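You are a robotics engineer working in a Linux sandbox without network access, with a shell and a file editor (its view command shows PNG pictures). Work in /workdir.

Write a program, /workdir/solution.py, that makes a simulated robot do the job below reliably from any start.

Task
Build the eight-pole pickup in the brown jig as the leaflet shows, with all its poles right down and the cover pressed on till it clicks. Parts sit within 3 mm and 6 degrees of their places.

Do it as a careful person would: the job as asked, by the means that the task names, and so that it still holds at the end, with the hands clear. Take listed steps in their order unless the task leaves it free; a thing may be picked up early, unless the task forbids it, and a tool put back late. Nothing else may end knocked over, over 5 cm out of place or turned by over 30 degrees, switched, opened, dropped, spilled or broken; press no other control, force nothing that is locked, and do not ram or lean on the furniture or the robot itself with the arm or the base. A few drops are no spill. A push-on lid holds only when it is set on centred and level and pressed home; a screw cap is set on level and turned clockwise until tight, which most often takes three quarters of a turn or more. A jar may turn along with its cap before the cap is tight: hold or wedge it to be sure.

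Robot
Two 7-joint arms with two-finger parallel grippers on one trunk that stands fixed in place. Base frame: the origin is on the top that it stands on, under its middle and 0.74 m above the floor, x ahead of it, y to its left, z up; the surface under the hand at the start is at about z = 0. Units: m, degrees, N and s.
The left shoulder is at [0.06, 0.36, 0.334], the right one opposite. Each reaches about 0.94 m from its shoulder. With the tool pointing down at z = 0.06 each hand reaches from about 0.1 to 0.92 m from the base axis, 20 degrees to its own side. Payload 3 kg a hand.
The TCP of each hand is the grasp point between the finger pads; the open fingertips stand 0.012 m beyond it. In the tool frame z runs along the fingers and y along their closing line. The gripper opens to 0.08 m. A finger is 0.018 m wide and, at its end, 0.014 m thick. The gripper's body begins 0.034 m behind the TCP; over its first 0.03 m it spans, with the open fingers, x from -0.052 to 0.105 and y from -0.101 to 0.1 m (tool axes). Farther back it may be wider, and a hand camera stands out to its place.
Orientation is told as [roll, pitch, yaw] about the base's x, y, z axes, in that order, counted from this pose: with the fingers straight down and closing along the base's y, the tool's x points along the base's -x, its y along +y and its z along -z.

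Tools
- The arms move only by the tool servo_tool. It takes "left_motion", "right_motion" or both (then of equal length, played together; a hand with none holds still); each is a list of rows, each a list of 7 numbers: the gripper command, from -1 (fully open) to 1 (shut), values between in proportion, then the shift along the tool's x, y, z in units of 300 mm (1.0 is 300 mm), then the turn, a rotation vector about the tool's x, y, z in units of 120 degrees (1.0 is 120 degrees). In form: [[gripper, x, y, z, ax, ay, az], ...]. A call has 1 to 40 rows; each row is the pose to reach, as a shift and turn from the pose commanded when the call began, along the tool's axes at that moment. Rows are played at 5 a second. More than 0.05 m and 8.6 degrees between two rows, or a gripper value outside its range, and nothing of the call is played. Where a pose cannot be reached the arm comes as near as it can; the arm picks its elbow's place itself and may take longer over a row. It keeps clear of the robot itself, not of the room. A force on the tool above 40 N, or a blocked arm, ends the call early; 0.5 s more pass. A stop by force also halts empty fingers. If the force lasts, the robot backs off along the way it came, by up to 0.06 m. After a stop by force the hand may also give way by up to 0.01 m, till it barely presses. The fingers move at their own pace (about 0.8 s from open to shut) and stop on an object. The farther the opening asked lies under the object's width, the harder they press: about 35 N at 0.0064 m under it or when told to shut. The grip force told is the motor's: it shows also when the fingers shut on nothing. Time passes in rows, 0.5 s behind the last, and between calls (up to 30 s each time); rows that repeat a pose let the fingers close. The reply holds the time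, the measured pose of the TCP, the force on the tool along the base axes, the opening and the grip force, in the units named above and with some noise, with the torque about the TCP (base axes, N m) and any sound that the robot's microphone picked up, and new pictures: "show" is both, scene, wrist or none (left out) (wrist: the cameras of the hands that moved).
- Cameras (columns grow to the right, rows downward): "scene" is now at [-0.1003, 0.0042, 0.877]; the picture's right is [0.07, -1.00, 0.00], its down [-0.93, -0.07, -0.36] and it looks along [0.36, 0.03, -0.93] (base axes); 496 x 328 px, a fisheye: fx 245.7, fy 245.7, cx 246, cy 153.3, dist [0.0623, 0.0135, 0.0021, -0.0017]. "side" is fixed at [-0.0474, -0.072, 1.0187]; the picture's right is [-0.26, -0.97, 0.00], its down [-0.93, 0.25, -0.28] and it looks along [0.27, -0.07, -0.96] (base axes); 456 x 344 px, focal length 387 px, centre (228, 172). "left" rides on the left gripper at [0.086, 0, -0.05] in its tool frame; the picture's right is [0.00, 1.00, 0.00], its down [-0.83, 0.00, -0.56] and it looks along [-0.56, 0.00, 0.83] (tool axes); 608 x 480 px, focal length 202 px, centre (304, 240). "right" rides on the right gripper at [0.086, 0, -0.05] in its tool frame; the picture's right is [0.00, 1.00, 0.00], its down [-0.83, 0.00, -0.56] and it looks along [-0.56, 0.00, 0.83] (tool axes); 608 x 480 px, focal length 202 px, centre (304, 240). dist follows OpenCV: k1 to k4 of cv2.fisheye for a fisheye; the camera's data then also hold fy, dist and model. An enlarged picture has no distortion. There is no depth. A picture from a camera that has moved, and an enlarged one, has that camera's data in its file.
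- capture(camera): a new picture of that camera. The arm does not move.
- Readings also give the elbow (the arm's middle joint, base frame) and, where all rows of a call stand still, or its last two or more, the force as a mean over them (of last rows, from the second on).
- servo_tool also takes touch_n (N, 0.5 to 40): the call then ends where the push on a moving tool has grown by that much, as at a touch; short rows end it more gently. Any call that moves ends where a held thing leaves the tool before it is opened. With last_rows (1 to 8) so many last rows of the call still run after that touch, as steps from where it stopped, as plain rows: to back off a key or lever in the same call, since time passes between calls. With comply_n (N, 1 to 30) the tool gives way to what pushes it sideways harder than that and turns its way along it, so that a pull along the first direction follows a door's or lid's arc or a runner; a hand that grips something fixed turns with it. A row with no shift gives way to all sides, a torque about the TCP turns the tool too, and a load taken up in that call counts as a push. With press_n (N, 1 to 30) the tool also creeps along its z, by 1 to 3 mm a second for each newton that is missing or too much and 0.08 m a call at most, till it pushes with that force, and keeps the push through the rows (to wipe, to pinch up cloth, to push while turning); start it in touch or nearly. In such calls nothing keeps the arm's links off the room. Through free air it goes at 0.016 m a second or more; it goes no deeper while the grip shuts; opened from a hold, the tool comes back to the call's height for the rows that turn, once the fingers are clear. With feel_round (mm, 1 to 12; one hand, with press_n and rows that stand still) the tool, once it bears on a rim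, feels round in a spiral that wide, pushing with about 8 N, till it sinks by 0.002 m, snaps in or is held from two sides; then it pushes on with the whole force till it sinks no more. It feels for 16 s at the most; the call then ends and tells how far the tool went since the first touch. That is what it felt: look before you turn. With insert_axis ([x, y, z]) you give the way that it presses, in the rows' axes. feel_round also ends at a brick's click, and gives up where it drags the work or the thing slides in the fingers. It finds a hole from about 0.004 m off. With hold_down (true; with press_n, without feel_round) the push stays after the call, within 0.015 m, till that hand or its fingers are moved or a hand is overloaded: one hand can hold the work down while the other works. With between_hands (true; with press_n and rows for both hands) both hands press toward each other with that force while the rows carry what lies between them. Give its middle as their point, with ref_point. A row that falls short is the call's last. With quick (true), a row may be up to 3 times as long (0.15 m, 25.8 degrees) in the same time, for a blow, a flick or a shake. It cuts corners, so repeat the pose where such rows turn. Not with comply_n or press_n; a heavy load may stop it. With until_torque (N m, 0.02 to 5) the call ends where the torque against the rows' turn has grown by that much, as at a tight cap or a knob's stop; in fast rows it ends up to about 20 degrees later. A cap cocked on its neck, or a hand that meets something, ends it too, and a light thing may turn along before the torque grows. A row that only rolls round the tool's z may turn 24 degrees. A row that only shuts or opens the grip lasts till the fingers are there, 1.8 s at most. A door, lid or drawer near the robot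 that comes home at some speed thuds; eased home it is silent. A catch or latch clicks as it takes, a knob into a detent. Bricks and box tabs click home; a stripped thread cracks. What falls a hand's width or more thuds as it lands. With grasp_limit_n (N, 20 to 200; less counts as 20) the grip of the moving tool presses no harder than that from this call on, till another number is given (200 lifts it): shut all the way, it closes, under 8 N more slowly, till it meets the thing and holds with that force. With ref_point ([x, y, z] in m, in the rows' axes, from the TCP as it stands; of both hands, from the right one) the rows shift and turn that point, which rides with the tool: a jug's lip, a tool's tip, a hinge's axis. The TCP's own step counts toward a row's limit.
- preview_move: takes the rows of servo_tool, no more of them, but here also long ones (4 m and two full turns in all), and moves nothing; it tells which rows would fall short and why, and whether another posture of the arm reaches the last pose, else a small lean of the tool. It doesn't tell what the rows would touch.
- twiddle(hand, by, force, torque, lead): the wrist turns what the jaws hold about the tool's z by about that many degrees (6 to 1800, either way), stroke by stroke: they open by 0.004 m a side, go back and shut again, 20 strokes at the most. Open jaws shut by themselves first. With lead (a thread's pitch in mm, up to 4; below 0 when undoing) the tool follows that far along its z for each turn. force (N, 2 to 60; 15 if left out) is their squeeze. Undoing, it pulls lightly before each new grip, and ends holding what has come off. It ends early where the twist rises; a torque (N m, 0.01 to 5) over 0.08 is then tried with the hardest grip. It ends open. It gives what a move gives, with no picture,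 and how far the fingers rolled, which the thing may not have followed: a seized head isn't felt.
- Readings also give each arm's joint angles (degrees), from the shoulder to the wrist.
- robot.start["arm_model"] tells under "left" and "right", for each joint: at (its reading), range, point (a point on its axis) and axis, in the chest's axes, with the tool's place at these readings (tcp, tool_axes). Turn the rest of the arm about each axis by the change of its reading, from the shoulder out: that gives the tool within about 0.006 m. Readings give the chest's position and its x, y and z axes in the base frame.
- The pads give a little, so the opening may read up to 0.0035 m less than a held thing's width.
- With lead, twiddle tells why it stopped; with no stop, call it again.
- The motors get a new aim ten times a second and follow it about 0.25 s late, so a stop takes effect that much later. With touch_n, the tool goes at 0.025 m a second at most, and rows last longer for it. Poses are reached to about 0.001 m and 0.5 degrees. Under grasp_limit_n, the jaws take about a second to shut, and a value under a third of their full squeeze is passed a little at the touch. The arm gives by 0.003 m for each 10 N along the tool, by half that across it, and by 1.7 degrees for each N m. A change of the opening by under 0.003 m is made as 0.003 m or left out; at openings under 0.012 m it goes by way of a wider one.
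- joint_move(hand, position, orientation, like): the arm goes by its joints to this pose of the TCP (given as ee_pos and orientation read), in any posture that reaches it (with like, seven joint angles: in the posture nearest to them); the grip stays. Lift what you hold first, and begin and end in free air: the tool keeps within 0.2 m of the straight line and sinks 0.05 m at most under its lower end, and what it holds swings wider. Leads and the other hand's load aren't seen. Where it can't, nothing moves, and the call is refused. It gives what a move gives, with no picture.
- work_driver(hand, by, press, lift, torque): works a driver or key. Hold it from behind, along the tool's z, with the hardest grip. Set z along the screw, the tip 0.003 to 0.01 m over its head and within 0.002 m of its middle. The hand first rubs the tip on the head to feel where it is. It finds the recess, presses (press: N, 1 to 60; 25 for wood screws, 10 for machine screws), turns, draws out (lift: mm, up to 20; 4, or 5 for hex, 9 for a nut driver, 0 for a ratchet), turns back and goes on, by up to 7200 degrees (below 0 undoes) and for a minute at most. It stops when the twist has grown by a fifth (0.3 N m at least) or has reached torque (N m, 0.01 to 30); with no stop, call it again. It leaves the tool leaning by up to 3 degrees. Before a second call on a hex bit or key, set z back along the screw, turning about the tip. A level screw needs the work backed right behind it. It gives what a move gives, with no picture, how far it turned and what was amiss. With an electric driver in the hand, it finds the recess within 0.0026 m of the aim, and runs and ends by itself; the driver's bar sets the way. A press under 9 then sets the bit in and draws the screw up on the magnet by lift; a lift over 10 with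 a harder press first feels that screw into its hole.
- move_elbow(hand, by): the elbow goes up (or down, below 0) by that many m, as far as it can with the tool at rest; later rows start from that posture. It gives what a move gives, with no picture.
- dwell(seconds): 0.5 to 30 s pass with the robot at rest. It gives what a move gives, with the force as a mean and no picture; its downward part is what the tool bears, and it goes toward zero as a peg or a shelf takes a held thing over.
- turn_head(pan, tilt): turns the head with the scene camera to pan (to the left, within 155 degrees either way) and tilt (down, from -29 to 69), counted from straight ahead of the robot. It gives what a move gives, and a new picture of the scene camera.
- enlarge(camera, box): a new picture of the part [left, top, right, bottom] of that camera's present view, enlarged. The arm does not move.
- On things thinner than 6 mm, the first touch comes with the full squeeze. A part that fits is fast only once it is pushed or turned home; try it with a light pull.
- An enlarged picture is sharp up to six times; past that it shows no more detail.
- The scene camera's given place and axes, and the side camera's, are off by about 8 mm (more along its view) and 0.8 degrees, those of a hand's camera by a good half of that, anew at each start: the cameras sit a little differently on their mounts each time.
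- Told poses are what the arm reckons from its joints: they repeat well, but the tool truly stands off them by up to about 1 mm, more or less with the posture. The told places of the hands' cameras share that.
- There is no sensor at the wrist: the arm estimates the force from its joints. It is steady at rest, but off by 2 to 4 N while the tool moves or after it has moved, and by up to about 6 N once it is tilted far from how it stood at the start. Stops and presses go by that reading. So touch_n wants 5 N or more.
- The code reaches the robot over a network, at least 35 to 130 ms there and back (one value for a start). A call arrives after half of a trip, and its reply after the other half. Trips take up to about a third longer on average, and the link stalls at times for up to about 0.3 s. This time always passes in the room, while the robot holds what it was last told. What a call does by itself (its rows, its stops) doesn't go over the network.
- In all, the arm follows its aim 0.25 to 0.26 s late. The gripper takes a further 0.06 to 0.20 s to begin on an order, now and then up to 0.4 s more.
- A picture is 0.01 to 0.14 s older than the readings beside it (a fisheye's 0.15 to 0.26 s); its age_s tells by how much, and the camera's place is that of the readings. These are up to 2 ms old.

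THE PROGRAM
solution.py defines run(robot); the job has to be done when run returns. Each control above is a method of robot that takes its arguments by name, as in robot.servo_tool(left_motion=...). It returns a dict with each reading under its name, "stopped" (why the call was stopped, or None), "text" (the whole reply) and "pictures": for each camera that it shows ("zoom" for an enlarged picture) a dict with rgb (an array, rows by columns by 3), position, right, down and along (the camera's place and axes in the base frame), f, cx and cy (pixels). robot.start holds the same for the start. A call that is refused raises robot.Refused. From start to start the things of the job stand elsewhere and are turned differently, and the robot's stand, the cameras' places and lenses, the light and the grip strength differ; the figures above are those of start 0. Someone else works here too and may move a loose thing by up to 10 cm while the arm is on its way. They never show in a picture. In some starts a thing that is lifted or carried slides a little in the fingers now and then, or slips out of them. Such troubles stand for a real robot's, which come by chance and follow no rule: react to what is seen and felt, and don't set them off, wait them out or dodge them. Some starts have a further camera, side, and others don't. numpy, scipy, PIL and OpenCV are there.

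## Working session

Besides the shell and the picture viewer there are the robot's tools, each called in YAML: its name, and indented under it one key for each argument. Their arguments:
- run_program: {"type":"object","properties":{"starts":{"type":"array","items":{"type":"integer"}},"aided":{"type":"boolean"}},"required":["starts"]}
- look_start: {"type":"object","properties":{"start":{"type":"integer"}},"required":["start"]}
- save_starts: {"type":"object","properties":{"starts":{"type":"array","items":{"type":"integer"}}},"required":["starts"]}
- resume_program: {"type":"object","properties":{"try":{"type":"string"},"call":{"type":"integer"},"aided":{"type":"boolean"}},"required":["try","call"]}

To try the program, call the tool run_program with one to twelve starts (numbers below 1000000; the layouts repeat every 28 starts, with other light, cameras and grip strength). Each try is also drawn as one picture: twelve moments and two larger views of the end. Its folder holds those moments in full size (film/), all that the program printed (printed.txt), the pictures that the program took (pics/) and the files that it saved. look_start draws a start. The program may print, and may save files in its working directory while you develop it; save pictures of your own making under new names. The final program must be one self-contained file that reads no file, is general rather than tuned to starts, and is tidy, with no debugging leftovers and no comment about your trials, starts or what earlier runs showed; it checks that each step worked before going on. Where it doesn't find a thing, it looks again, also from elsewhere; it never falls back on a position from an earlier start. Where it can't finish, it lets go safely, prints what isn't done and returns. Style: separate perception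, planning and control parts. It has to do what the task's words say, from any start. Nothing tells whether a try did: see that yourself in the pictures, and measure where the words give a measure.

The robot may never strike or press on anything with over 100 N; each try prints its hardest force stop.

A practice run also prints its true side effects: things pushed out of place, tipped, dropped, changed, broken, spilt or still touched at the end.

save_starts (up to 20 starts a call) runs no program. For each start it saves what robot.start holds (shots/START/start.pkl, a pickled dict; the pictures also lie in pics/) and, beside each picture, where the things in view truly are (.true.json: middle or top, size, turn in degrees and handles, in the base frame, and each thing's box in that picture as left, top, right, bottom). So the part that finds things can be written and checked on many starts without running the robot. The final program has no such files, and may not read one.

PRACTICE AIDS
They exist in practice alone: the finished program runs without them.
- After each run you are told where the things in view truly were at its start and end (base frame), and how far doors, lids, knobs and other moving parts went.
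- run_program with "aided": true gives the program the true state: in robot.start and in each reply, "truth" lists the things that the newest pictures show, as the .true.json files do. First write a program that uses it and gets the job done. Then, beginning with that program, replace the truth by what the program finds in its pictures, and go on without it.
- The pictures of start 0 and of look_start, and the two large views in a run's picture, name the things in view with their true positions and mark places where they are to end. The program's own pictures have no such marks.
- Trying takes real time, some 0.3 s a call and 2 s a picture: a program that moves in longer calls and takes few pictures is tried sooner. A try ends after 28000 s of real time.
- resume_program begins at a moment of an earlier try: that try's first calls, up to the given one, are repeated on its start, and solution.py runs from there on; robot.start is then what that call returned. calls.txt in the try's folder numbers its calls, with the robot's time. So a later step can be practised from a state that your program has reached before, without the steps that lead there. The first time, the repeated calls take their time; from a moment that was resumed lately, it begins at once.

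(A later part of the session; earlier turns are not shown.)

```bash
cd /workdir && cat src/45_inspection.py src/70_control.py src/75_pilot.py dev.py
```

```text
# ----------------------------------------------------------------------------- close looks

def bounds_of(thing, margin=6.0):
    (x, y), z = thing.shape.size[:2] / 2 + margin, thing.shape.size[2]
    return transform(thing.pose, Solid.box((-x, x), (-y, y), (-margin / 2, z + margin / 2)).corners)


def along_sight(pose, point, view, height):
    """The pose moved along the line of sight to one of its points, till that point has the given height.

    One picture tells a direction much better than a distance, and heights on the bench are known.
    """
    point = transform(pose, point)
    ray = point - view.eye
    return shifted(pose, ray * (height - point[2]) / ray[2])


def share_seen(thing, view, screens):
    return len(Outline(view, thing.shape, thing.pose, screens).points) / len(thing.shape.points)


def sighting(thing, view, screens, shift=4.0, turn=3.0, focus=None):
    """The fit of a resting thing near its last place; it is most exact at the focus."""
    turn, depth = (0.0, 0.2) if thing.shape is POLE else (4 * turn, 0.3) if thing.shape is FALLEN_POLE else (turn, 1.0)
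    span, leeway = on_table(thing.pose, shift, turn, 0), on_table(thing.pose, shift, turn, depth)
    if thing.has_fallen and thing.place[2] > 6:
        leeway[3:5] = leeway[3:5].clip(4.0)
    fit = locate(thing.shape, thing.pose, [view], span, leeway, screens)
    focus = thing.place if focus is None else focus
    fit.pose = along_sight(fit.pose, transform(inverse(thing.pose), focus), view, focus[2])
    return fit


class Grip:
    """A part in the fingers: its pose in the tool frame, taken while it still rests on the bench."""

    def __init__(self, thing, tool, view, screens):
        self.thing = thing
        fit = self.fit(thing.pose, view, screens, (2.5, 0.6, 2.5, 0, 0, 0), 0.3)
        self.support, self.seen = fit.support, inverse(tool) @ fit.pose
        self.pose = inverse(tool) @ along_sight(fit.pose, (0, 0, 0), view, thing.pose[2, 3])

    def fit(self, guess, view, screens, span, swing, depth=1.5):
        return locate(self.thing.shape, guess, [view], span, (1.5, 0.4, depth, 0.2, swing, 0.2), screens)

    def follow_slide(self, tool, view, screens):
        """Takes account of how the part has moved in the fingers; False if it does not show."""
        before = tool @ self.seen
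        fit = self.fit(before, view, screens, (6, 0, 6, 0, 9, 0), 4.0)
        slide = motion_of(inverse(before) @ along_sight(fit.pose, (0, 0, 0), view, before[2, 3]))
        if fit.support > 0.3 and (abs(slide[0]) > 0.45 or abs(slide[4]) > 1.5):
            change = inverse(tool) @ fit.pose @ inverse(self.seen)
            self.seen, self.pose = change @ self.seen, change @ self.pose
        self.thing.pose = tool @ self.pose
        return fit.support > 0.3

    @property
    def load(self):
        return [self.thing.shape.hull.placed(self.pose)]


def seated_fit(thing, view, screens):
    """The fit of a part that has been let go at its seat, however it has come to rest."""
    if thing.shape is POLE:
        return locate(POLE_HEAD, thing.pose, [view], (2.5, 2.5, 0, 0, 0, 0), (2.5, 2.5, 0, 0, 0, 0), screens)
    swings = np.degrees(3 / thing.shape.size[1::-1].clip(30))
    return locate(thing.shape, thing.pose, [view], (3, 2, 0, swings[0], 1.6 * swings[1], 2), (3, 3, 2, 5, 5, 3), screens)


def seated_pose(thing, view, screens):
    """Where a part lies in its seat, or None if it is not there or not right down."""
    fit, (length, width, height) = seated_fit(thing, view, screens), thing.shape.size
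    pose = along_sight(fit.pose, (0, 0, height), view, thing.pose[2, 3] + height)
    astray = np.linalg.norm(transform(pose, (0, 0, height)) - transform(thing.pose, (0, 0, height)))
    uneven = np.abs(pose[2, :2] * (length, width)).max()
    if fit.support > (0.45 if thing.shape is POLE else 0.3) and astray < (1.3 if thing.shape is POLE else 2.4) and uneven < 2:
        return flattened(pose, thing.pose[2, 3])
    return None


# =============================================================================
# Control
# =============================================================================

class Arm:
    """One arm with its gripper and its camera."""

    def __init__(self, robot, hand):
        self.robot, self.hand = robot, hand
        self.linkage = Linkage(robot.start, hand)
        self.reply = robot.start
        self.aim, self.landings = self.pose, 10
        self.asked_opening = WIDE_OPEN
        self.mount, self.calibrated = CAMERA_MOUNT, False

    # ------------------------------------------------------------------------- readings

    def reading(self, name):
        return np.array(self.reply[f"{self.hand}_{name}"], float)

    @property
    def pose(self):
        rotation = Rotation.from_euler("xyz", self.reading("orientation"), degrees=True).as_matrix()
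        return frame(rotation @ POINTING_DOWN, 1000 * self.reading("ee_pos"))

    @property
    def opening(self):
        return 1000 * float(self.reading("grip_width"))

    @property
    def joints(self):
        return self.reading("joint angles")

    @property
    def force(self):
        return self.reading("contact_force")

    # ------------------------------------------------------------------------- moving

    def rows(self, poses):
        grip = float(np.clip(1 - 2 * self.asked_opening / WIDE_OPEN, -1, 1))
        return [[grip, *map(float, motion_of(inverse(self.aim) @ pose) / np.repeat((300, 120), 3))] for pose in poses]

    def steps(self, path, stride, turn=7.5):
        poses = []
        for start, end in zip([self.aim, *path], path):
            distance, angle = gap_between(start, end)
            count = int(max(distance / stride, angle / turn)) + 1
            poses += [blend(start, end, (k + 1) / count) for k in range(count)]
        return poses

    def shortfall(self, path):
        """What the robot says stands in the way of this path, or None."""
        reply = self.robot.preview_move(**{f"{self.hand}_motion": self.rows(self.steps(path, 150, 40))})
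        return reply.get(f"{self.hand} hand would fall short")

    def follow(self, path, stride=40.0, opening=None, rest=1, **options):
        """Plays the path and tells whether the tool got to its end."""
        if opening is not None:
            self.asked_opening = opening
        poses = self.steps(path, stride)
        poses += poses[-1:] * rest
        for first in range(0, len(poses), 40):
            batch = poses[first:first + 40]
            distance, angle = gap_between(self.aim, batch[-1])
            self.reply = self.robot.servo_tool(**{f"{self.hand}_motion": self.rows(batch)}, **options)
            self.aim = batch[-1]
            pressed = "press_n" in options
            missed = np.any(np.array(gap_between(self.aim, self.pose)) > (6, 4)) and not pressed
            if self.reply["stopped"] or missed or pressed:
                self.aim, self.landings = self.pose, 0
            elif distance + angle > 2 and self.force[2] < 5:
                self.landings += 1
                self.aim = blend(self.aim, self.pose, max(1 / self.landings, 0.1))
            if self.reply["stopped"] or missed:
                return False
        return True

    def set_opening(self, opening, **options):
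        return self.follow([self.aim], opening=opening, **options)

    def align(self, goal, tolerance, radius=0.0):
        """Comes down onto the goal until points so far from the tool are about that near to their places."""
        for attempt in range(8):
            self.follow([raised(goal, 4), goal], stride=8)
            error = np.linalg.norm(self.pose[:2, 3] - goal[:2, 3])
            twist = radius * np.radians(motion_of(self.pose @ inverse(goal))[5])
            if np.hypot(error, twist) < tolerance * (1 + attempt / 10):
                return

    def lower(self, goal, touch=6.0):
        """Goes down to the goal or to a touch that a second try confirms; gives the height that is left."""
        for _ in range(4):
            before = self.pose[2, 3]
            if self.follow([goal], stride=4, touch_n=touch) or self.pose[2, 3] - goal[2, 3] < 3 or before - self.pose[2, 3] < 1.5:
                break
        return self.pose[2, 3] - goal[2, 3]

    def press(self, force, path=(), **options):
        """Presses straight down, standing still or along a path."""
        self.follow(path or [self.aim], stride=3, rest=2 if path else 8, press_n=force,
                    insert_axis=(-self.aim[2, :3]).tolist(), **options)

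    def raise_elbow(self):
        self.reply = self.robot.move_elbow(hand=self.hand, by=0.3)
        self.aim, self.landings = self.pose, 0

    def jump(self, like, goal=None):
        """Goes by the joints to this posture, or to the goal in the posture nearest to it."""
        goal = self.linkage.skeleton(like)[1][0] if goal is None else goal
        orientation = Rotation.from_matrix(goal[:3, :3] @ POINTING_DOWN).as_euler("xyz", degrees=True)
        try:
            self.reply = self.robot.joint_move(hand=self.hand, position=(goal[:3, 3] / 1000).tolist(),
                                               orientation=orientation.tolist(), like=list(map(float, like)))
        except self.robot.Refused:
            self.reply = {**self.reply, "stopped": None}
            return False
        arrived = not self.reply["stopped"] and gap_between(goal, self.pose)[0] < 3
        self.aim, self.landings = (goal, 10) if arrived else (self.pose, 0)
        return arrived

    # ------------------------------------------------------------------------- looking

    def camera(self):
        """The view that the camera has now, without a picture."""
        picture = {"rgb": np.zeros((480, 608, 3), np.uint8), "f": 202.0, "cx": 304.0, "cy": 240.0}
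        return self.view_of(picture)

    def view_of(self, picture):
        screens = [*(solid.placed(self.pose) for solid in hand_solids(self.opening)[:5]), *ARM_COLUMNS]
        return View(picture, self.pose @ self.mount, screens, round(self.opening, 1))

    def enlarged(self, middle, zoom):
        half = np.array([304.0, 240.0]) / zoom
        middle = np.clip(middle, half, (608, 480) - half)
        box = np.r_[middle - half, middle + half].clip(0, (608, 480, 608, 480))
        return self.view_of(self.robot.enlarge(camera=self.hand, box=box.tolist())["pictures"]["zoom"])

    def overview(self):
        return self.view_of(self.robot.capture(camera=self.hand)["pictures"][self.hand])

    def mosaic(self, points):
        """Enlarged pictures that cover these points, joined into one view."""
        pixels, tile = self.camera().project(np.asarray(points, float)), np.array([152, 120])
        low, high = pixels.min(axis=0).clip(0), pixels.max(axis=0).clip(None, (608, 480))
        counts = np.ceil((high - low) / tile - 0.1).astype(int).clip(1, (3, 2))
        corner = np.clip((low + high - counts * tile) // 2, 0, (608, 480) - counts * tile)
        tiles = [[self.enlarged(corner + tile * (column + 0.5, row + 0.5), 4.0) for column in range(counts[0])]
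                 for row in range(counts[1])]
        view = tiles[0][0]
        view.rgb = joined([[tile.rgb for tile in row] for row in tiles])
        return view

    def look_at(self, points):
        """The closest view that holds all these points."""
        pixels = (self.camera().project(np.asarray(points, float)) + 0.5).clip(0, (608, 480))
        low, high = pixels.min(axis=0), pixels.max(axis=0)
        zoom = np.clip(np.min((608, 480) / np.maximum(high - low, 1.0)), 1.0, 6.0)
        return self.enlarged((low + high) / 2, zoom)

    def calibrate(self):
        """Finds how the camera sits on the hand, from the fingers at two openings."""
        self.mount, views = CAMERA_MOUNT, []
        for opening in (24.0, WIDE_OPEN):
            self.set_opening(opening, rest=4)
            bounds = Solid.box((-18, 18), (-opening / 2 - 32, opening / 2 + 32), (-34, 18)).corners
            view = self.look_at(transform(self.pose, bounds))
            view.pose, view.screens = CAMERA_MOUNT, []
            views.append(view)
        fit = Fit(np.eye(4))
        for span in (16, 4, 2):
            fit = locate(Fingers(), fit.pose, views, (span, span, span, 0, 0, 0), (5, 5, 5, 0.6, 0.6, 0.6))
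        self.mount = inverse(fit.pose) @ CAMERA_MOUNT
        self.calibrated = fit.support > 0.65
        return self.calibrated


class Setback(Exception):
    """A step has not worked, and the job has to be planned anew."""


class Lost(Setback):
    """A thing is not where it was thought to be, and has to be looked for."""


HIGH_UP = 330.0
READY = {"left": tool_pose(280, -100, HIGH_UP), "right": tool_pose(350, -500, HIGH_UP, 0, 15)}
PARKED = {"left": (-12, -29, 0, 134, 0, 74, -12), "right": (7, -44, -56, 121, -35, 88, 7)}


class Pilot:
    """Takes the hands from place to place; one works while the other is parked."""

    def __init__(self, arms, reach, bench):
        self.arms, self.reach, self.bench = arms, reach, bench
        self.working = None

    def engage(self, hand):
        """The arm of this hand, with the other one out of its way."""
        if hand != self.working:
            self.working = None
            for arm in self.arms.values():
                self.rise(arm)
            if not (self.park(self.arms[HANDS[hand == "left"]]) and self.hop(self.arms[hand], READY[hand])):
                raise Setback("the arms do not get out of each other's way")
            self.working = hand
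        return self.arms[hand]

    def park(self, arm):
        """Puts an arm aside, with the housing of its shoulder turned away from the work."""
        posture = np.array(PARKED[arm.hand], float)
        return arm.jump(posture) or self.hop(arm, READY[arm.hand]) and arm.jump(posture)

    def hop(self, arm, goal):
        """Goes from one pose above everything on the bench to another; False if that is out of reach."""
        posture = self.reach[arm.hand].best(goal)[1]
        return posture is not None and (arm.jump(posture, goal) or arm.follow([goal]))

    def rise(self, arm):
        """Gets the hand above everything on the bench."""
        if arm.pose[2, 3] < HIGH_UP - 5 and not (self.bench.jig and self.find_way(arm, READY[arm.hand], arm.joints)):
            arm.follow([raised(arm.aim, HIGH_UP + 30 - arm.aim[2, 3])], rest=0)

    def lift(self, arm, load=(), over=()):
        """Goes straight up to where the hand passes over the work."""
        return arm.follow([hovering(arm.aim, passing_height(self.bench, *over), load)], stride=12)

    def can_reach(self, arm, tool, posture):
        """Asks the robot about a pose that leaves the arm little room."""
        reach = self.reach[arm.hand]
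        if reach.spare(posture) < DOUBTFUL and any(
                "no clear posture" in (arm.shortfall([raised(tool, height)]) or "") for height in (0, HEADROOM)):
            reach.refuse(tool, posture)
            return False
        return True

    def travel(self, arm, tool, posture, load=(), over=()):
        """Goes to hover over this pose, in a posture from which the hand can go down to it and up again."""
        goal = hovering(tool, passing_height(self.bench, *over), load)
        if not self.find_way(arm, goal, posture, [tool, raised(tool, HEADROOM)], load):
            self.reach[arm.hand].refuse(tool, posture)
            raise Setback(f"the {arm.hand} arm finds no way to {tool[:3, 3].round()}")

    def find_way(self, arm, goal, posture, onward=(), load=()):
        """Goes straight if the arm can, and else rearranges it on the way."""
        room, reach = Room(self.bench), self.reach[arm.hand]
        opening = arm.opening if load else max(arm.opening, arm.asked_opening)
        turn, posture = reach.plain_turn(goal, arm.joints), reach.near(goal, posture)
        if turn is not None and self.go_straight(arm, room, goal, turn, onward, opening, load):
            if abs(arm.joints[4] - posture[4]) > 45:
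                arm.raise_elbow()
            return True
        for skipped in range(3 if posture is not None else 0):
            routes = joint_routes(room, reach, arm.joints, posture, opening, load)
            route = next(itertools.islice(routes, 2 * skipped, None), None)
            if route is None or all(arm.jump(joints) for joints in route):
                break
            self.check_unhindered(arm)
        return self.go_straight(arm, room, goal, 0, onward, opening, load)

    def go_straight(self, arm, room, goal, turn, onward, opening, load):
        for path in itertools.islice(servo_routes(room, arm.aim, goal, turn, opening, load), 2):
            if not arm.shortfall([*path, *onward]):
                arrived = arm.follow(path)
                self.check_unhindered(arm)
                return arrived
        return False

    @staticmethod
    def check_unhindered(arm):
        if arm.reply["stopped"]:
            raise Lost(f"the {arm.hand} arm was stopped on its way")


# ---- development logging
import pickle, time, traceback, sys
np.set_printoptions(suppress=True,precision=2,linewidth=220)
LOG=[]; TXT=[]; CALLS=[0]
def say(*a): TXT.append(f'[{CALLS[0]}] '+' '.join(map(str,a)))
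def desc(T): return f"({T[0,3]:.2f},{T[1,3]:.2f},{T[2,3]:.2f}) yaw {yaw_of(T):.2f} tilt {motion_of(inverse(flattened(T))@T)[3:5]}"
def wrap(obj,name,after):
    f=getattr(obj,name)
    def g(*a,**k):
        r=f(*a,**k); after(r,*a,**k); return r
    setattr(obj,name,g)
def _follow(r,a,path,stride=40,opening=None,rest=1,**o):
    e=a.pose[:3,3]-path[-1][:3,3]; o.pop('insert_axis',0)
    ex={k:v for k,v in a.reply.items() if k not in ('stopped','text','clock','pictures','chest position','chest axes','head pan, tilt','truth') and not k.startswith(('left_','right_')) and 'joints allow' not in k and 'stopped' not in k}
    say(f"   {a.hand[0]} follow t={a.reply['clock']:.0f} {station_of(a.pose).round(1)} err {e} F {a.force.round(1)} w {a.opening:.1f} {o or ''} {'' if r else 'NO'} {(a.reply['stopped'] or '')[:110]} {ex or ''}")
wrap(Arm,'follow',_follow)
wrap(Arm,'raise_elbow',lambda r,a: say('   elbow',a.joints.round()))
wrap(Arm,'jump',lambda r,a,like,g=None: say(f"   {a.hand[0]} jump t={a.reply['clock']:.0f} {station_of(a.pose).round()} {r} q {a.joints.round()} dq {np.abs(a.joints-like).max():.0f} w {a.opening:.1f} {(a.reply['stopped'] or '')[:110]}"))
wrap(Arm,'shortfall',lambda r,a,p: r and say('   SHORT',len(p),station_of(p[-1]).round(),r[:200]))
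wrap(Arm,'calibrate',lambda r,a: say('cal',a.hand,r,motion_of(a.mount@inverse(CAMERA_MOUNT))))
wrap(Pilot,'travel',lambda r,p,a,g,post,*x,**k: say('   arrived q',a.joints.round(),'planned',post.round(),'clear',p.reach[a.hand].clearance(a.joints)[0].round()))
wrap(Planner,'next_move',lambda m,p,s: say('MOVE',s.name,m and (m.hand,m.thing.shape.name,'drag' if m.drags else 'seat' if m.seat else 'relay',round(float(m.cost),1),str(station_of(m.start.tool).round()),m.start.opening,str(station_of(m.end.tool).round()))))
def _survey(r,b,close,wide):
    say('SURVEY',r,r and desc(b.jig.pose),[(t.shape.name,*t.place.round().tolist(),round(t.support,2)) for t in b.loose+b.fixtures+b.leaflets])
    LOG.append(dict(tag='survey',call=CALLS[0],close=[pack(v) for v in close],wide=[pack(v) for v in wide],jig=r and b.jig.pose,built=[(t.shape.name,t.pose) for t in b.built],loose=[(t.shape.name,t.pose) for t in b.loose]))
wrap(Bench,'read_survey',_survey)
def pack(v): return dict(png=cv2.imencode('.jpg',v.rgb,[1,97])[1],f=v.focal,c=v.centre,pose=v.pose,opening=v.opening,screens=[s.corners for s in v.screens])
_locate=locate
def locate(shape,guess,views,span,leeway=None,screens=()):
    f=_locate(shape,guess,views,span,leeway,screens); who=sys._getframe(1).f_code.co_name
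    if who in ('sighting','fit','seated_fit'):
        say(f'  {who} {shape.name} sup {f.support:.2f} n {f.count} moved {motion_of(inverse(guess)@f.pose)} f {views[0].focal:.0f}')
        LOG.append(dict(tag=who,call=CALLS[0],shape=shape.name,obj=None if shape in (JIG,BASEPLATE,MAGNET,COIL,POLE,COVER,RACK,*BOXES) else (shape.points,shape.tangents),guess=guess,views=[pack(v) for v in views],span=span,leeway=leeway,screens=[s.corners for s in screens],fit=f.pose,support=f.support))
    return f
wrap(Job,'sits',lambda r,j,a,s,t: say('SITS',t.shape.name,r,'rel',motion_of(inverse(s.pose)@t.pose)[:3]))
wrap(Job,'enter',lambda r,j,a,s,tool,lift: say('ENTER',s.name,r,'lift',lift,'off',a.pose[:3,3]-tool[:3,3]))
_print=print
def print(*a): say('!!',*a); _print(f'[{CALLS[0]}]',*a)
_run=run
MOST_SETBACKS=5
def run(robot):
    t0=time.time()
    for n in ('servo_tool','joint_move','capture','enlarge','preview_move','dwell','move_elbow'):
        wrap(robot,n,lambda r,*a,**k: (CALLS.__setitem__(0,CALLS[0]+1), r.get('heard') and say('HEARD',r['heard'])))
    try: _run(robot)
    except Exception: print(traceback.format_exc()[-900:])
    finally:
        _print('real',round(time.time()-t0),'calls',CALLS[0]); open('trace.txt','w').write('\n'.join(TXT)+'\n'); pickle.dump(LOG,open('log.pkl','wb'))
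```

```bash
cd /workdir && cat src/30_vision.py && cat x3.py && cat t_pl2.py && cat tr.sh show.py ed.py && ls benches runs | head -120; ls /tmp/bash_jobs.1000/5d1a8c0a0151; tail -5 /tmp/bash_jobs.1000/5d1a8c0a0151/stdout
```

```text
# =============================================================================
# Perception: pictures and edge fitting
# =============================================================================

class View:
    """A picture with the pose of the camera that took it."""

    def __init__(self, picture, pose, screens=(), opening=80.0):
        self.rgb = np.ascontiguousarray(picture["rgb"])
        self.focal = float(picture["f"])
        self.centre = np.array([picture["cx"], picture["cy"]], float) - 0.5
        self.pose, self.screens, self.opening = pose, list(screens), opening
        self._light, self._fields = None, {}

    @property
    def eye(self):
        return self.pose[:3, 3]

    def project(self, points):
        local = (points - self.eye) @ self.pose[:3, :3]
        return self.centre + self.focal * local[..., :2] / np.maximum(local[..., 2:], 1e-3)

    def holds(self, pixels, border=4.0):
        rows, columns = self.rgb.shape[:2]
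        return ((pixels >= border) & (pixels <= (columns - 1 - border, rows - 1 - border))).all(axis=-1)

    def sees(self, points, screens=()):
        """Which points lie in the picture and are hidden neither by the hand nor by the screens."""
        seen = self.holds(self.project(points))
        if not seen.any():
            return seen
        for solid, margin in [*((solid, 0.8) for solid in self.screens), *((solid, -0.15) for solid in screens)]:
            if seen.any() and solid.may_hide(points, self.eye):
                seen[seen] = ~solid.hides(points[seen], self.eye, margin)
        return seen

    def grain_at(self, point):
        """Millimetres to a pixel at this point."""
        return max((point - self.eye) @ self.pose[:3, 2], 1.0) / self.focal

    @property
    def light(self):
        """The smoothed picture in linear light, where blur does not shift an edge."""
        if self._light is None:
            self._light = cv2.GaussianBlur((self.rgb.astype(np.float32) / 128) ** 2.2, (0, 0), 0.8)
        return self._light

    def field(self, blur):
        """Edge directions as doubled angles, of length near one on any clear edge."""
        blur = round(2 * max(blur, 0.5)) / 2
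        if blur not in self._fields:
            self._fields[blur] = cv2.GaussianBlur(edge_field(self.rgb), (0, 0), blur)
        return self._fields[blur]


def edge_field(rgb, faint=1.8):
    smooth = cv2.GaussianBlur(rgb.astype(np.float32), (0, 0), 0.9)
    dx, dy = (cv2.Sobel(smooth, -1, *order, scale=1 / 8) for order in ((1, 0), (0, 1)))
    doubled = np.dstack([(dx * dx - dy * dy).mean(axis=2), (2 * dx * dy).mean(axis=2)])
    strength = np.hypot(doubled[..., 0], doubled[..., 1])
    ridge = strength / (cv2.dilate(strength, np.ones((5, 5))) + 1e-6)
    return doubled * (ridge / (strength + faint ** 2))[..., None]


def sample(image, pixels, method=cv2.INTER_LINEAR):
    pixels = pixels.astype(np.float32)
    return cv2.remap(image, pixels[..., 0], pixels[..., 1], method, borderMode=cv2.BORDER_REPLICATE)


class Outline:
    """The edge points of a posed shape that one view shows, and how they move with the pose."""

    def __init__(self, view, shape, pose, screens=()):
        local, tangents = shape.edges_seen_from(transform(inverse(pose), view.eye))
        points = transform(pose, local)
        seen = view.sees(points, [*shape.solids_at(pose), *screens])
        self.view, self.index, self.points = view, np.flatnonzero(seen), points[seen]
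        self.pixels = view.project(self.points)
        self.along = unit(view.project(self.points + 0.05 * tangents[seen] @ pose[:3, :3].T) - self.pixels)
        self.across = self.along[:, ::-1] * (-1, 1)
        axes = pose[:3, :3].T
        speeds = np.concatenate([np.broadcast_to(axes, (len(self.points), 3, 3)),
                                 np.radians(np.cross(axes, (self.points - pose[:3, 3])[:, None]))], axis=1)
        self.flow = (view.project(self.points[:, None] + 0.01 * speeds) - self.pixels[:, None]).swapaxes(1, 2) / 0.01

    def scores(self, steps, blur):
        """Summed agreement with the picture's edges, for each small motion of the shape."""
        shifts = (self.flow.reshape(-1, 6) @ steps.T).reshape(len(self.pixels), 2, -1).transpose(0, 2, 1)
        values = sample(self.view.field(blur), self.pixels[:, None] + shifts)
        nx, ny = self.across.T
        return (nx * nx - ny * ny) @ values[..., 0] + (2 * nx * ny) @ values[..., 1]

    def offsets(self, reach, faint=1.2):
        """How far across each point the likeliest edge lies, in pixels, and how clear it is (0 to 1)."""
        steps = np.arange(-reach - 1.5, reach + 1.6, 0.5)
        line = self.pixels[:, None] + steps[None, :, None] * self.across[:, None]
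        profile = sum(sample(self.view.light, line + side * self.along[:, None], cv2.INTER_CUBIC)
                      for side in (-1.5, 0.0, 1.5)) / 3
        slope = np.sqrt(((profile[:, 2:] - profile[:, :-2]) ** 2).mean(axis=2))
        level = ndimage.uniform_filter1d(profile.mean(axis=2), 7, axis=1, mode="nearest")[:, 2:-2]
        before, here, after = slope[:, :-2], slope[:, 1:-1], slope[:, 2:]
        contrast = 58 * here / (level.clip(0) + 0.02) ** 0.545
        clarity = np.where((here >= before) & (here > after), contrast ** 2 / (contrast ** 2 + 9 * faint ** 2), 0.0)
        places = steps[2:-2] + 0.25 * (before - after) / np.minimum(before - 2 * here + after, -1e-9)
        merit = np.where(clarity > 0, clarity * np.exp(-0.5 * (places.clip(-99, 99) / (0.6 * reach)) ** 2), 0.0)
        best = (np.arange(len(merit)), merit.argmax(axis=1))
        return np.where(clarity[best] > 0, places[best], 0.0), clarity[best]


@dataclass
class Fit:
    pose: np.ndarray
    support: float = 0.0
    count: int = 0
    spread: np.ndarray = None


def outlines_of(shape, pose, views, screens):
    outlines = [Outline(view, shape.as_in(view), pose, screens) for view in views]
    return [outline for outline in outlines if len(outline.pixels) >= 6]


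def search(shape, pose, views, span, screens=(), keep=3):
    """The best few poses on a grid round this one; span is its half size in the shape's own axes."""
    outlines = outlines_of(shape, pose, views, screens)
    if not outlines:
        return []
    speed = np.sqrt(np.mean(np.vstack([(outline.flow ** 2).sum(axis=1) for outline in outlines]), axis=0))
    travel, blur = np.asarray(span, float) * speed, 1.0
    while np.prod(2 * np.floor(travel / (1.5 * blur) + 0.5) + 1) > 12000:
        blur += 0.5
    axes = [np.linspace(-half, half, 2 * count + 1) if count else np.zeros(1)
            for half, count in zip(span, np.floor(travel / (1.5 * blur) + 0.5).astype(int))]
    steps = np.stack(np.meshgrid(*axes, indexing="ij"), axis=-1)
    scores = sum(outline.scores(steps.reshape(-1, 6), blur) for outline in outlines).reshape(steps.shape[:-1])
    peaks = np.argwhere(scores == ndimage.maximum_filter(scores, 3, mode="nearest"))
    peaks = sorted(map(tuple, peaks), key=lambda peak: -scores[peak])[:keep]
    return [pose @ motion(*steps[peak]) for peak in peaks]


def refine(shape, pose, views, anchor, leeway, screens=()):
    """Draws the shape onto the edges near it; leeway says how far it may stray from the anchor."""
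    stiffness = np.diag(1 / np.maximum(leeway, 1e-3) ** 2)
    for reach, tolerance in ((4.0, 2.0), (3.0, 1.0), (2.0, 0.6), (2.0, 0.5)):
        outlines = outlines_of(shape, pose, views, screens)
        if not outlines:
            return Fit(pose)
        slopes = np.vstack([np.einsum("ni,nij->nj", outline.across, outline.flow) for outline in outlines])
        offsets, clarity = np.hstack([outline.offsets(reach) for outline in outlines])
        astray, step = motion_of(inverse(anchor) @ pose), np.zeros(6)
        for _ in range(4):
            weights = clarity / (1 + ((offsets - slopes @ step) / tolerance) ** 2)
            normal = (slopes.T * weights) @ slopes + stiffness
            step = np.linalg.solve(normal, slopes.T @ (weights * offsets) - stiffness @ astray)
        pose = pose @ motion(*step)
    support = np.mean(clarity * np.exp(-0.5 * ((offsets - slopes @ step) / 0.7) ** 2))
    return Fit(pose, float(support), len(offsets), np.sqrt(np.diag(np.linalg.inv(normal))))


def locate(shape, guess, views, span, leeway=None, screens=()):
    """The pose near the guess that explains the pictures best."""
    leeway = np.asarray(span if leeway is None else leeway, float)
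    starts = [guess, *search(shape, guess, views, span, screens)]
    fits = [refine(shape, start, views, guess, leeway, screens) for start in starts]
    return max(fits, key=lambda fit: fit.support * np.sqrt(fit.count))

# ---- practice data: parts let fall on the way
def run(robot):
    t0=time.time(); rng=np.random.default_rng(int(abs(robot.start['left_joint angles'][0]*1000+robot.start['pictures']['scene']['f']*100)))
    for n in ('servo_tool','joint_move','capture','enlarge','preview_move','dwell','move_elbow'):
        wrap(robot,n,lambda r,*a,**k: CALLS.__setitem__(0,CALLS[0]+1))
    TR={}
    def note(r,*a,**k):
        for t in r.get('truth') or []:
            if 'size' in t: TR[t['name'],tuple(t['centre'])]=t
    wrap(robot,'capture',note)
    job=Job(robot); b=job.bench
    def survey():
        TR.clear(); job.survey(); LOG[-1]['truth']=list(TR.values())
    def drop(shape,lo):
        for th in sorted([t for t in b.loose if t.shape is shape],key=lambda t:rng.random())[:3]:
            room=Room(b,[th]); m=job.planner.transfer(th,raised(flattened(b.jig.pose),45),room,7)
            if m: break
        else: return
        arm=job.pilot.engage(m.hand); job.planner.hand=m.hand
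        try:
            job.approach(arm,m); job.take(arm,m); job.pilot.lift(arm,job.grip.load)
            a=station_of(arm.aim); e=a.copy(); e[:2]=b.jig.pose[:2,3]+rng.uniform(-1,1,2)*(12,28); e[3]+=rng.uniform(-30,30)
            poses=arm.steps([tool_pose(*e)],30); k=int(len(poses)*rng.uniform(lo,1.0)); poses+=poses[-1:]*3
            rows=arm.rows(poses)
            for r in rows[max(k-1,0):]: r[0]=1-2*(shape.size[1]+12)/80
            arm.asked_opening=shape.size[1]+12; arm.reply=robot.servo_tool(**{arm.hand+'_motion':rows}); arm.aim=arm.pose; job.grip=None
            arm.follow([raised(arm.aim,25)])
        except Setback as s: print('skip',s); job.grip=None; arm.set_opening(40.,rest=4); arm.follow([raised(arm.aim,50)])
    def visit(truth):
        for t in truth:
            c=np.array(t['centre'])*1e3
            if t['name'].split()[0] in ('steel','brass','flat','wound','cream') and (t.get('tilt',0)>3 or t.get('foot_top_z',[0])[0]>0.005) and all(np.linalg.norm(x.place-c)>4 for x in b.built):
                arm=job.pilot.engage('left'); y=t['yaw']+90*rng.integers(0,2)
                tool=min((tool_pose(c[0],c[1],max(68,c[2]+45),y+k) for k in (0,180)),key=lambda p:job.planner.reach['left'].best(p)[0]); s,post=job.planner.reach['left'].best(tool)
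                if s<4:
                    try:
                        arm.asked_opening=25. if 'pole' in t['name'] else 60.; job.pilot.travel(arm,tool,post); r=t['size'][0]*500+14
                        LOG.append(dict(tag='visit',call=CALLS[0],truth=t,views=[pack(arm.look_at(Solid.box((-r,r),(-r,r),(-10,10)).corners+c))]))
                    except Setback as s: print('skip',s)
    try:
        survey(); stage=int(rng.choice([0,1,2,3,3,4,4,5,7])); print('stage',stage)
        for _ in range(stage+6):
            if len(b.built)>=stage: break
            try: job.advance(job.left_to_do()[0])
            except Setback as s: print('skip',s); survey()
        big=job.left_to_do()[0] if stage<4 else COVER
        for shape in ([big]+[POLE]*4 if stage<4 else [POLE]*5): drop(shape,0.45)
        survey(); visit(LOG[-1]['truth'])
        for shape in ([COIL,MAGNET,COVER] if stage<2 else [COVER]): drop(shape,0.3)
        survey()
    except Exception: print(traceback.format_exc()[-900:])
    finally:
        _print('real',round(time.time()-t0),'calls',CALLS[0]); open('trace.txt','w').write('\n'.join(TXT)+'\n'); pickle.dump(LOG,open('log.pkl','wb'))
import pickle,sys,time
from lib import *
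np.set_printoptions(suppress=True,precision=0,linewidth=200)
SH={s.name:s for s,_ in PARTS}
def bench(n):
    d=pickle.load(open(f'benches/{n}.pkl','rb')); b=Bench()
    b.jig=Thing(JIG,d['jig']); b.loose=[Thing(SH[n],p) for n,p in d['loose']]; b.built=[Thing(SH[n],p) for n,p in d['built']]
    for t in b.built:
        if t.shape is POLE: t.mate=min((c for c in b.built if c.shape is COIL),key=lambda c:abs(transform(inverse(c.pose),t.place)[1]))
        else: t.mate=b.jig if t.shape is BASEPLATE else b.built[0]
    b.fixtures=[Thing([s for s in (RACK,*BOXES) if (s.size==z).all()][0],p) for z,p in d['fixtures']]
    b.leaflets=[Thing(LEAFLET,p) for p in d['leaflets']]; b.guitar=[Solid(c) for c in d['guitar']]
    return b
class FakeArm:
    def __init__(s,st,h): s.linkage=Linkage(st,h); s.pose=tool_pose(300,-100 if h=='left' else -500,330); s.joints=s.linkage.postures(s.pose)[0]
def planner(n):
    st=pickle.load(open(f'shots/{int(n[:2])%28}/start.pkl','rb')); b=bench(n); A={h:FakeArm(st,h) for h in HANDS}; P=Planner(b,A)
    for h,a in A.items(): a.joints=P.reach[h].best(a.pose)[1]
    return b,P
def show(m):
    if not m: return 'NONE'
    s,e=station_of(m.start.tool),station_of(m.end.tool)
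    return f"{m.hand[0].upper()}{m.cost:.0f} w{width_in(m.thing.shape,m.hold):.0f}+{m.start.opening-width_in(m.thing.shape,m.hold):.0f} p{s[4]:.0f}r{s[5]:.0f}>p{e[4]:.0f}{'L' if Thing(m.thing.shape,m.goal).lies else ''}"
if __name__=='__main__':
  for n in sys.argv[1:]:
    b,P=planner(n); out=[]
    for th in [t for t in b.loose if t.has_fallen and (t.shape is not POLE or n[-1]!='b')]:
        keep=b.loose; b.loose=[t for t in keep if t is th or not t.has_fallen]; t0=time.time(); m=P.set_aside(th); b.loose=keep
        out.append(f"{th.shape.name[:3]}{th.place.round().astype(int).tolist()}t{tilt_of(th.pose):.0f} {show(m)} {time.time()-t0:.0f}s")
    print(n,' | '.join(out),flush=True)
#!/bin/bash
# tr.sh dir from to : trace lines between calls
awk -v a=$2 -v b=$3 '{c=substr($1,2)+0; if(c>=a&&c<=b) print}' $1/trace.txt | sed 's/np.float64//g; s/  */ /g' | cut -c1-${4:-210}
# show.py run_dir call[:index] ...   overlays of logged fits
import sys,pickle,off
from lib import *
np.set_printoptions(suppress=True,precision=2,linewidth=200)
SH={s.name:s for s in (JIG,BASEPLATE,MAGNET,COIL,POLE,COVER,RACK,BOXES[0])}
def unpack(p):
    v=View(dict(rgb=cv2.imdecode(p['png'],1),f=p['f'],cx=p['c'][0]+.5,cy=p['c'][1]+.5),p['pose'],[Solid(c) for c in p['screens']],p['opening']); return v
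def shape_of(e):
    if not e.get('obj'): return SH[e['shape']]
    s=Shape(e['shape'],SH[e['shape']].size); s.points,s.tangents=e['obj']; return s
def load(d): return pickle.load(open(d+'/log.pkl','rb'))
def overlay(v,items,text=''):
    im=v.rgb[:,:,::-1].copy()
    for shape,pose,screens,col in items:
        for u in Outline(v,shape,pose,screens).pixels: cv2.circle(im,(int(u[0]*16),int(u[1]*16)),12,col,-1,cv2.LINE_AA,4)
    cv2.putText(im,text,(4,16),0,.5,(0,255,255),1); return im
if __name__=='__main__':
    ims=[]
    for a in sys.argv[1:]:
        if '/' in a: L=load(a); continue
        plain=a.endswith('p'); a=a.rstrip('p'); c,*i=a.split(':'); E=[e for e in L if e['call']==int(c) and e['tag']!='survey']
        if i: E=[E[int(i[0])]]
        v=unpack(E[0]['views'][0])
        ims.append(overlay(v,[] if plain else [(shape_of(e),e['fit'],[Solid(c) for c in e['screens']],col) for e,col in zip(E,[(0,255,0),(255,0,255),(255,255,0),(0,0,255)]*9)],f'{c} '+' '.join(f"{e['shape']} {e['support']:.2f}" for e in E)))
    cv2.imwrite('v/a.png',off.tile(ims,min(3 if len(ims)!=4 else 2,len(ims))))
def edit(p,*pairs):
    s=open('/workdir/src/'+p).read()
    for a,b in zip(pairs[::2],pairs[1::2]):
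        if isinstance(a,tuple):
            i=s.index(a[0]); j=s.index(a[1],i) if a[1] else len(s); s=s[:i]+b+s[j:]
        else:
            assert s.count(a)==1,(s.count(a),a); s=s.replace(a,b)
    open('/workdir/src/'+p,'w').write(s)
benches:
14r.pkl
21r.pkl
22r.pkl
23r.pkl
25r.pkl
28a.pkl
28b.pkl
29a.pkl
29b.pkl
34a.pkl
34b.pkl
35a.pkl
35b.pkl
36a.pkl
36b.pkl
37a.pkl
37b.pkl
38a.pkl
38b.pkl
39a.pkl
39b.pkl
44a.pkl
44b.pkl
46a.pkl
46b.pkl

runs:
003_start0
004_start0
005_start0
006_start2
007_start0
007_start4
008_start0
009_start0
010_start0
010_start12
010_start2
010_start3
011_start0
011_start1
011_start10
011_start11
011_start2
011_start3
011_start4
011_start5
011_start6
011_start7
011_start8
011_start9
012_start0
012_start4
013_start0
013_start1
013_start4
013_start6
014_start0
015_start0
016_start0
017_start0
018_start13
018_start14
018_start15
018_start16
018_start17
018_start18
018_start19
018_start20
019_start0
019_start1
020_start14
020_start19
020_start2
020_start21
020_start22
020_start23
020_start24
020_start25
020_start26
020_start3
021_start28
021_start29
021_start34
021_start35
021_start36
021_start37
021_start38
021_start39
021_start44
021_start46
pid
stderr
stdout
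waiter
```

```bash
cd /workdir && ps aux | grep -E "t_sv4|python" | head; ls -la --time-style=full-iso benches | head -30; cat src/50_kinematics.py | head -40; sed -n 1,60p runs/020_start19/trace.txt | cut -c1-200
```

```text
agent     7336  0.0  0.0   4320  2668 ?        S    18:43   0:00 grep -E t_sv4|python
total 208
drwxr-xr-x 2 agent agent 4096 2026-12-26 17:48:08.913607885 +0000 .
drwxr-xr-x 9 agent agent 4096 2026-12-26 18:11:56.529543772 +0000 ..
-rw-r--r-- 1 agent agent 7853 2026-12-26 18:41:32.527301855 +0000 14r.pkl
-rw-r--r-- 1 agent agent 7947 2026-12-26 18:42:31.511937182 +0000 21r.pkl
-rw-r--r-- 1 agent agent 7354 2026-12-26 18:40:00.448355743 +0000 22r.pkl
-rw-r--r-- 1 agent agent 7303 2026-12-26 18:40:30.909845547 +0000 23r.pkl
-rw-r--r-- 1 agent agent 7501 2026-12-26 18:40:52.615185617 +0000 25r.pkl
-rw-r--r-- 1 agent agent 7394 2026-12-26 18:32:27.021754514 +0000 28a.pkl
-rw-r--r-- 1 agent agent 7253 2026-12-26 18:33:14.349118066 +0000 28b.pkl
-rw-r--r-- 1 agent agent 7306 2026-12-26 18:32:46.007916060 +0000 29a.pkl
-rw-r--r-- 1 agent agent 7501 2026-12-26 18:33:51.220909677 +0000 29b.pkl
-rw-r--r-- 1 agent agent 7354 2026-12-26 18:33:29.495349678 +0000 34a.pkl
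-rw-r--r-- 1 agent agent 7354 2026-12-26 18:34:55.831735988 +0000 34b.pkl
-rw-r--r-- 1 agent agent 7402 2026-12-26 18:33:48.318144336 +0000 35a.pkl
-rw-r--r-- 1 agent agent 7453 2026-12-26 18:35:41.388217808 +0000 35b.pkl
-rw-r--r-- 1 agent agent 7355 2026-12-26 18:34:42.224138277 +0000 36a.pkl
-rw-r--r-- 1 agent agent 7352 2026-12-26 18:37:04.353521609 +0000 36b.pkl
-rw-r--r-- 1 agent agent 7452 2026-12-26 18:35:36.245480014 +0000 37a.pkl
-rw-r--r-- 1 agent agent 7302 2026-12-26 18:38:38.697390885 +0000 37b.pkl
-rw-r--r-- 1 agent agent 7251 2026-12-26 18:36:24.969804808 +0000 38a.pkl
-rw-r--r-- 1 agent agent 7449 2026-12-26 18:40:22.497467159 +0000 38b.pkl
-rw-r--r-- 1 agent agent 7402 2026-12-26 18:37:15.265475567 +0000 39a.pkl
-rw-r--r-- 1 agent agent 7306 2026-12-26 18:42:00.565548234 +0000 39b.pkl
-rw-r--r-- 1 agent agent 7402 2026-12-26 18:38:12.662226401 +0000 44a.pkl
-rw-r--r-- 1 agent agent 7303 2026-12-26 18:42:36.985124391 +0000 44b.pkl
-rw-r--r-- 1 agent agent 7498 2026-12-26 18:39:27.980339523 +0000 46a.pkl
-rw-r--r-- 1 agent agent 7306 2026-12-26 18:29:30.839208377 +0000 46b.pkl


# =============================================================================
# Planning: the arms' reach
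# =============================================================================

def spin(axis, angles):
    """Rotation matrices about one axis, for an array of angles in radians."""
    cross = np.cross(np.eye(3), axis)
    angles = np.asarray(angles)[..., None, None]
    return np.eye(3) + np.sin(angles) * cross + (1 - np.cos(angles)) * cross @ cross


def turned(rotations, vectors):
    return (rotations @ np.asarray(vectors)[..., None])[..., 0]


def angle_about(axis, start, end):
    return np.arctan2(np.cross(start, end) @ axis, (start * end).sum(axis=-1) - (start @ axis) * (end @ axis))


def two_turns(outer, inner, start, end, branch):
    """Angles about two square axes, the inner one first, that take start to end; NaN if none do."""
    along_outer, along_inner = end @ outer, start @ inner
    rest = (start * start).sum(axis=-1) - along_outer ** 2 - along_inner ** 2
    across = branch * np.sqrt(np.where(rest >= 0, rest, np.nan))
    middle = along_outer[..., None] * outer + along_inner[..., None] * inner + across[..., None] * np.cross(outer, inner)
    return angle_about(outer, middle, end), angle_about(inner, start, middle)


class Linkage:
    """Kinematics of one arm, from the model that the robot tells."""

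    def __init__(self, start, hand):
        model = start["arm_model"][hand]
        chest = frame(np.array(start["chest axes"]).T, 1000 * np.array(start["chest position"]))
        self.rest, self.limits = np.array(model["at"]), np.array(model["range"])
        self.points = transform(chest, 1000 * np.array(model["point"]))
        self.axes = unit(np.array(model["axis"]) @ chest[:3, :3].T)
        tool = Rotation.from_matrix(np.array(model["tool_axes"]).T).as_matrix()
[1]    l follow t=1 [598.7 -18.2 359.4  -0.    0. ] err [-0.6  0.1 -0.6] F [ 1.9 -0.9 -0.7] w 80.2    
[2]    r follow t=2 [ 484.  -439.8  359.9   -0.    -0.1] err [-0.2 -0.4 -0.1] F [-0.1 -0.2 -0.3] w 80.2    
[3]    l jump t=4 [454. 444. 425.  -0.  -1.] True q [-12. -29.  -1. 134.   0.  74. -12.] dq 1 w 80.2 
[4]    r jump t=5 [ 350. -500.  330.    0.   15.] True q [-23. -32.   0. 148.  -6.  78. -21.] dq 1 w 80.2 
[5]    r jump t=7 [ 380. -560.  330.   -0.   26.] True q [-36. -15.   9. 133.  -9.  85. -25.] dq 1 w 80.2 
[6]    r follow t=9 [ 380.  -560.1  330.1   -0.1   25.9] err [ 0.  -0.1  0.1] F [-0.3 -0.3  0.7] w 24.3    
[8]    r follow t=11 [ 380.  -560.1  330.1   -0.1   25.9] err [ 0.  -0.1  0.1] F [-0.3 -0.4  0.8] w 79.4    
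[9] cal right True [  3.13  -2.45 -11.86   0.8   -0.     0.22]
[17]    r jump t=14 [ 300. -380.  330.   -0.   18.] True q [ -6. -46.   2. 156.  -0.  87.  -4.] dq 1 w 79.4 
[25]    r jump t=18 [ 226. -781.  439.  -45.    0.] True q [  9. -46. -56. 121. -36.  89.   8.] dq 2 w 79.4 
[26]    l jump t=20 [ 280. -100.  330.   -0.   -0.] True q [ 47.  -6.  17. 126.   2.  60.  63.] dq 2 w 80.2 
[27]    l jump t=22 [ 370. -220.  330.   -0.   26.] True q [45. 30. 14. 77. 15. 88. 56.] dq 2 w 80.2 
[28]    l follow t=25 [ 370.1 -220.   329.8    0.    26.2] err [ 0.1  0.  -0.2] F [-0.5 -3.  -1.3] w 23.9    
[30]    l follow t=27 [ 370.1 -220.   329.7    0.    26.2] err [ 0.1  0.  -0.3] F [-0.6 -2.9 -1.3] w 80.2    
[31] cal left True [ 3.72 -5.26 -0.62  0.15  0.02  0.61]
[39]    l jump t=31 [250. -40. 330.   0.  12.] True q [ 58. -14.   2. 134.  12.  67.  55.] dq 1 w 80.2 
[46] SURVEY True (324.57,-195.44,0.00) yaw 89.99 tilt [0.   0.02] [('cover', 307.0, -33.0, 8.0, 0.66), ('baseplate', 193.0, -140.0, 9.0, 0.73), ('coil', 261.0, -352.0, 6.0, 0.68), ('coil', 402.0, -65.
[46] MOVE baseplate ('left', 'baseplate', 'seat', 0.3, '[ 193. -140.   13.  -91.    0.]', np.float64(57.6), '[ 325. -195.   28.  -90.   -0.]')
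[48]    l follow t=50 [ 192.5 -140.4   51.2  -91.2    0.3] err [-0.1  -0.55 -0.3 ] F [-0.3  1.5 -0.3] w 58.1    
[48]    arrived q [ 65.  26.   8. 132. -10.  23.  -9.] planned [ 76.  31.  -1. 131.   1.  18. -17.] clear [80.]
[49]   sighting baseplate sup 0.77 n 373 moved [-0.25  0.39 -0.27 -0.    0.01 -0.04] f 633
[50]    l follow t=52 [ 192.8 -139.6   33.4  -91.1    0.2] err [-0.19 -0.24 -0.11] F [ 2.1 -0.5  1.4] w 58.1    
[51]    l follow t=54 [ 192.9 -139.5   14.1  -91.1    0.2] err [-0.09 -0.14  0.6 ] F [ 2.2 -0.5  0.4] w 58.1 {'touch_n': 8.0}   
[52]    l follow t=56 [ 192.9 -139.5   14.1  -91.1    0.2] err [-0.08 -0.12  0.54] F [ 1.9 -0.4  0.3] w 46.7    
[53]   fit baseplate sup 0.69 n 343 moved [ 0.2  -0.05  0.07 -0.13 -0.07  0.02] f 549
[54]    l follow t=58 [ 192.5 -139.3   54.   -91.1    0.3] err [-0.48  0.08 -0.19] F [ 1.6  0.1 -0.8] w 46.7    
[56]    l follow t=59 [ 325.1 -194.8   54.1  -90.1   -0.2] err [ 0.52  0.35 -0.02] F [ 0.  -1.9 -1.2] w 46.7    
[56]    arrived q [ 56.  36.   8. 112. -10.  32. -19.] planned [ 64.  39.   1. 111.  -1.  30. -25.] clear [110.]
[57]   sighting jig sup 0.63 n 286 moved [ 0.43 -0.75 -0.11 -0.   -0.    0.04] f 448
[58]   fit baseplate sup 0.69 n 343 moved [ 0.   -0.04  0.04 -0.03 -0.05  0.02] f 455
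[59]    l follow t=61 [ 325.1 -194.4   33.2  -90.2   -0.2] err [-0.23  0.21 -0.25] F [ 0.7 -0.5  1.7] w 46.7    
[60]    l follow t=62 [ 325.1 -194.6   33.6  -90.2   -0.2] err [-0.23  0.01  0.15] F [ 1.5 -1.7  1.2] w 46.7    
[61]    l follow t=64 [ 325.2 -195.    28.1  -90.2   -0.1] err [-0.13 -0.39  4.  ] F [-0.4 -0.1  1. ] w 46.7 {'touch_n': 6.0} NO stopped in row 4 (left hand): the force on the tool changed by as much 
[62]    l follow t=65 [ 325.4 -195.3   28.   -90.1    0. ] err [ 0.07 -0.69  3.9 ] F [1.  0.7 1.9] w 46.7 {'touch_n': 6.0} NO stopped in row 3 (left hand): the force on the tool changed by as much as 
[62] ENTER baseplate True lift 0.0 off [ 0.07 -0.69 -0.1 ]
[63]    l follow t=67 [ 325.4 -195.4   28.   -90.1    0. ] err [ 0.  -0.1  0. ] F [1.  0.6 1.3] w 53.6    
[64]    l follow t=68 [ 325.2 -195.2   52.6  -90.1    0. ] err [-0.2   0.1   0.09] F [ 0.7 -0.1 -3.1] w 53.6    
[65]   sighting jig sup 0.68 n 371 moved [-0.14  0.35 -0.14  0.   -0.01 -0.01] f 442
[66]   seated_fit baseplate sup 0.78 n 373 moved [ 0.28  0.28  0.27 -0.14  0.05 -0.14] f 558
[66] SITS baseplate True rel [-0.62 -0.3  -0.  ]
[66] MOVE magnet ('left', 'magnet', 'seat', 5.1, '[ 207. -266.   18.   87.   20.]', np.float64(22.8), '[ 325. -173.   37.   90.   20.]')
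[68]    SHORT 1 [ 207. -266.   70.   87.   20.] row 5 (row 5: the arm would meet the other arm; short by 0.002 m and 3.0 degrees; another posture of the arm reaches the last pose)
[69]    SHORT 7 [ 207. -266.   70.   87.   20.] row 4, 5, 6, 7 (row 4: the arm would meet the robot's body; short by 0.004 m and 6.0 degrees; another posture of the arm reaches the last pose)
[70]    SHORT 11 [ 207. -266.   70.   87.   20.] row 11 (row 11: the arm would meet the other arm; short by 0.014 m and 0.0 degrees; another posture of the arm reaches the last pose)
[71]    l jump t=71 [ 326. -195.  143.  -90.   -0.] True q [ 55.  26.  10. 113.  -7.  41. -21.] dq 1 w 53.6 
[72]    l jump t=73 [ 298. -222.  112. -144.   -2.] True q [ 54.  30.  14. 114. -12.  31. -69.] dq 2 w 53.6 
[73]    l jump t=75 [ 257. -248.   80.  150.    7.] True q [  55.   35.   16.  116.  -15.   19. -128.] dq 2 w 53.6 
[74]    l jump t=77 [ 207. -266.   55.   87.   20.] True q [  56.   39.   17.  117.  -21.    7. -185.] dq 5 w 53.6 
[76]    l follow t=78 [ 207.3 -266.3   54.9   86.5   19.9] err [-0.09  0.05  0.02] F [1.5 1.1 0.1] w 22.4    
[76]    arrived q [  56.   39.   17.  117.  -21.    7. -185.] planned [  61.   44.   13.  115.  -16.    3. -189.] clear [4.]
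[77]   sighting magnet sup 0.74 n 169 moved [-0.36 -0.56  3.07 -0.    0.    0.03] f 821
[78]    l follow t=80 [ 207.7 -265.4   24.    86.5   19.8] err [-0.19  0.28  0.11] F [ 2.7 -1.3 -0.2] w 22.4    
[79]    l follow t=82 [ 207.8 -265.4   17.5   86.5   19.9] err [-0.09  0.28 -0.15] F [ 1.4 -1.8  1.3] w 22.4 {'touch_n': 8.0}   
[80]    l follow t=84 [ 207.8 -265.4   17.4   86.5   19.9] err [-0.08  0.26 -0.24] F [ 1.3 -1.9  1.2] w 10.6    
[81]   fit magnet sup 0.75 n 120 moved [-1.24 -0.38  2.95 -0.14 -0.21  0.2 ] f 627
[82]    l follow t=85 [ 208.1 -265.6   58.8   86.5   19.9] err [0.22 0.06 0.3 ] F [ 1.5 -0.4 -1. ] w 10.6    
[83]    l jump t=87 [ 325. -173.   58.   89.   20.] True q [  31.   37.   26.  126.  -31.    5. -190.] dq 1 w 10.6 
[85]    l follow t=88 [ 325.2 -172.9   58.1   89.4   20.2] err [ 0.03 -0.33 -0.18] F [-0.1 -0.1 -1.8] w 10.6    
[85]    arrived q [  31.   37.   26.  126.  -31.    5. -190.] planned [  32.   40.   24.  124.  -36.    4. -185.] clear [98.]
[86]   sighting jig sup 0.67 n 444 moved [ 0.04 -0.28 -0.06 -0.   -0.    0.05] f 398
```

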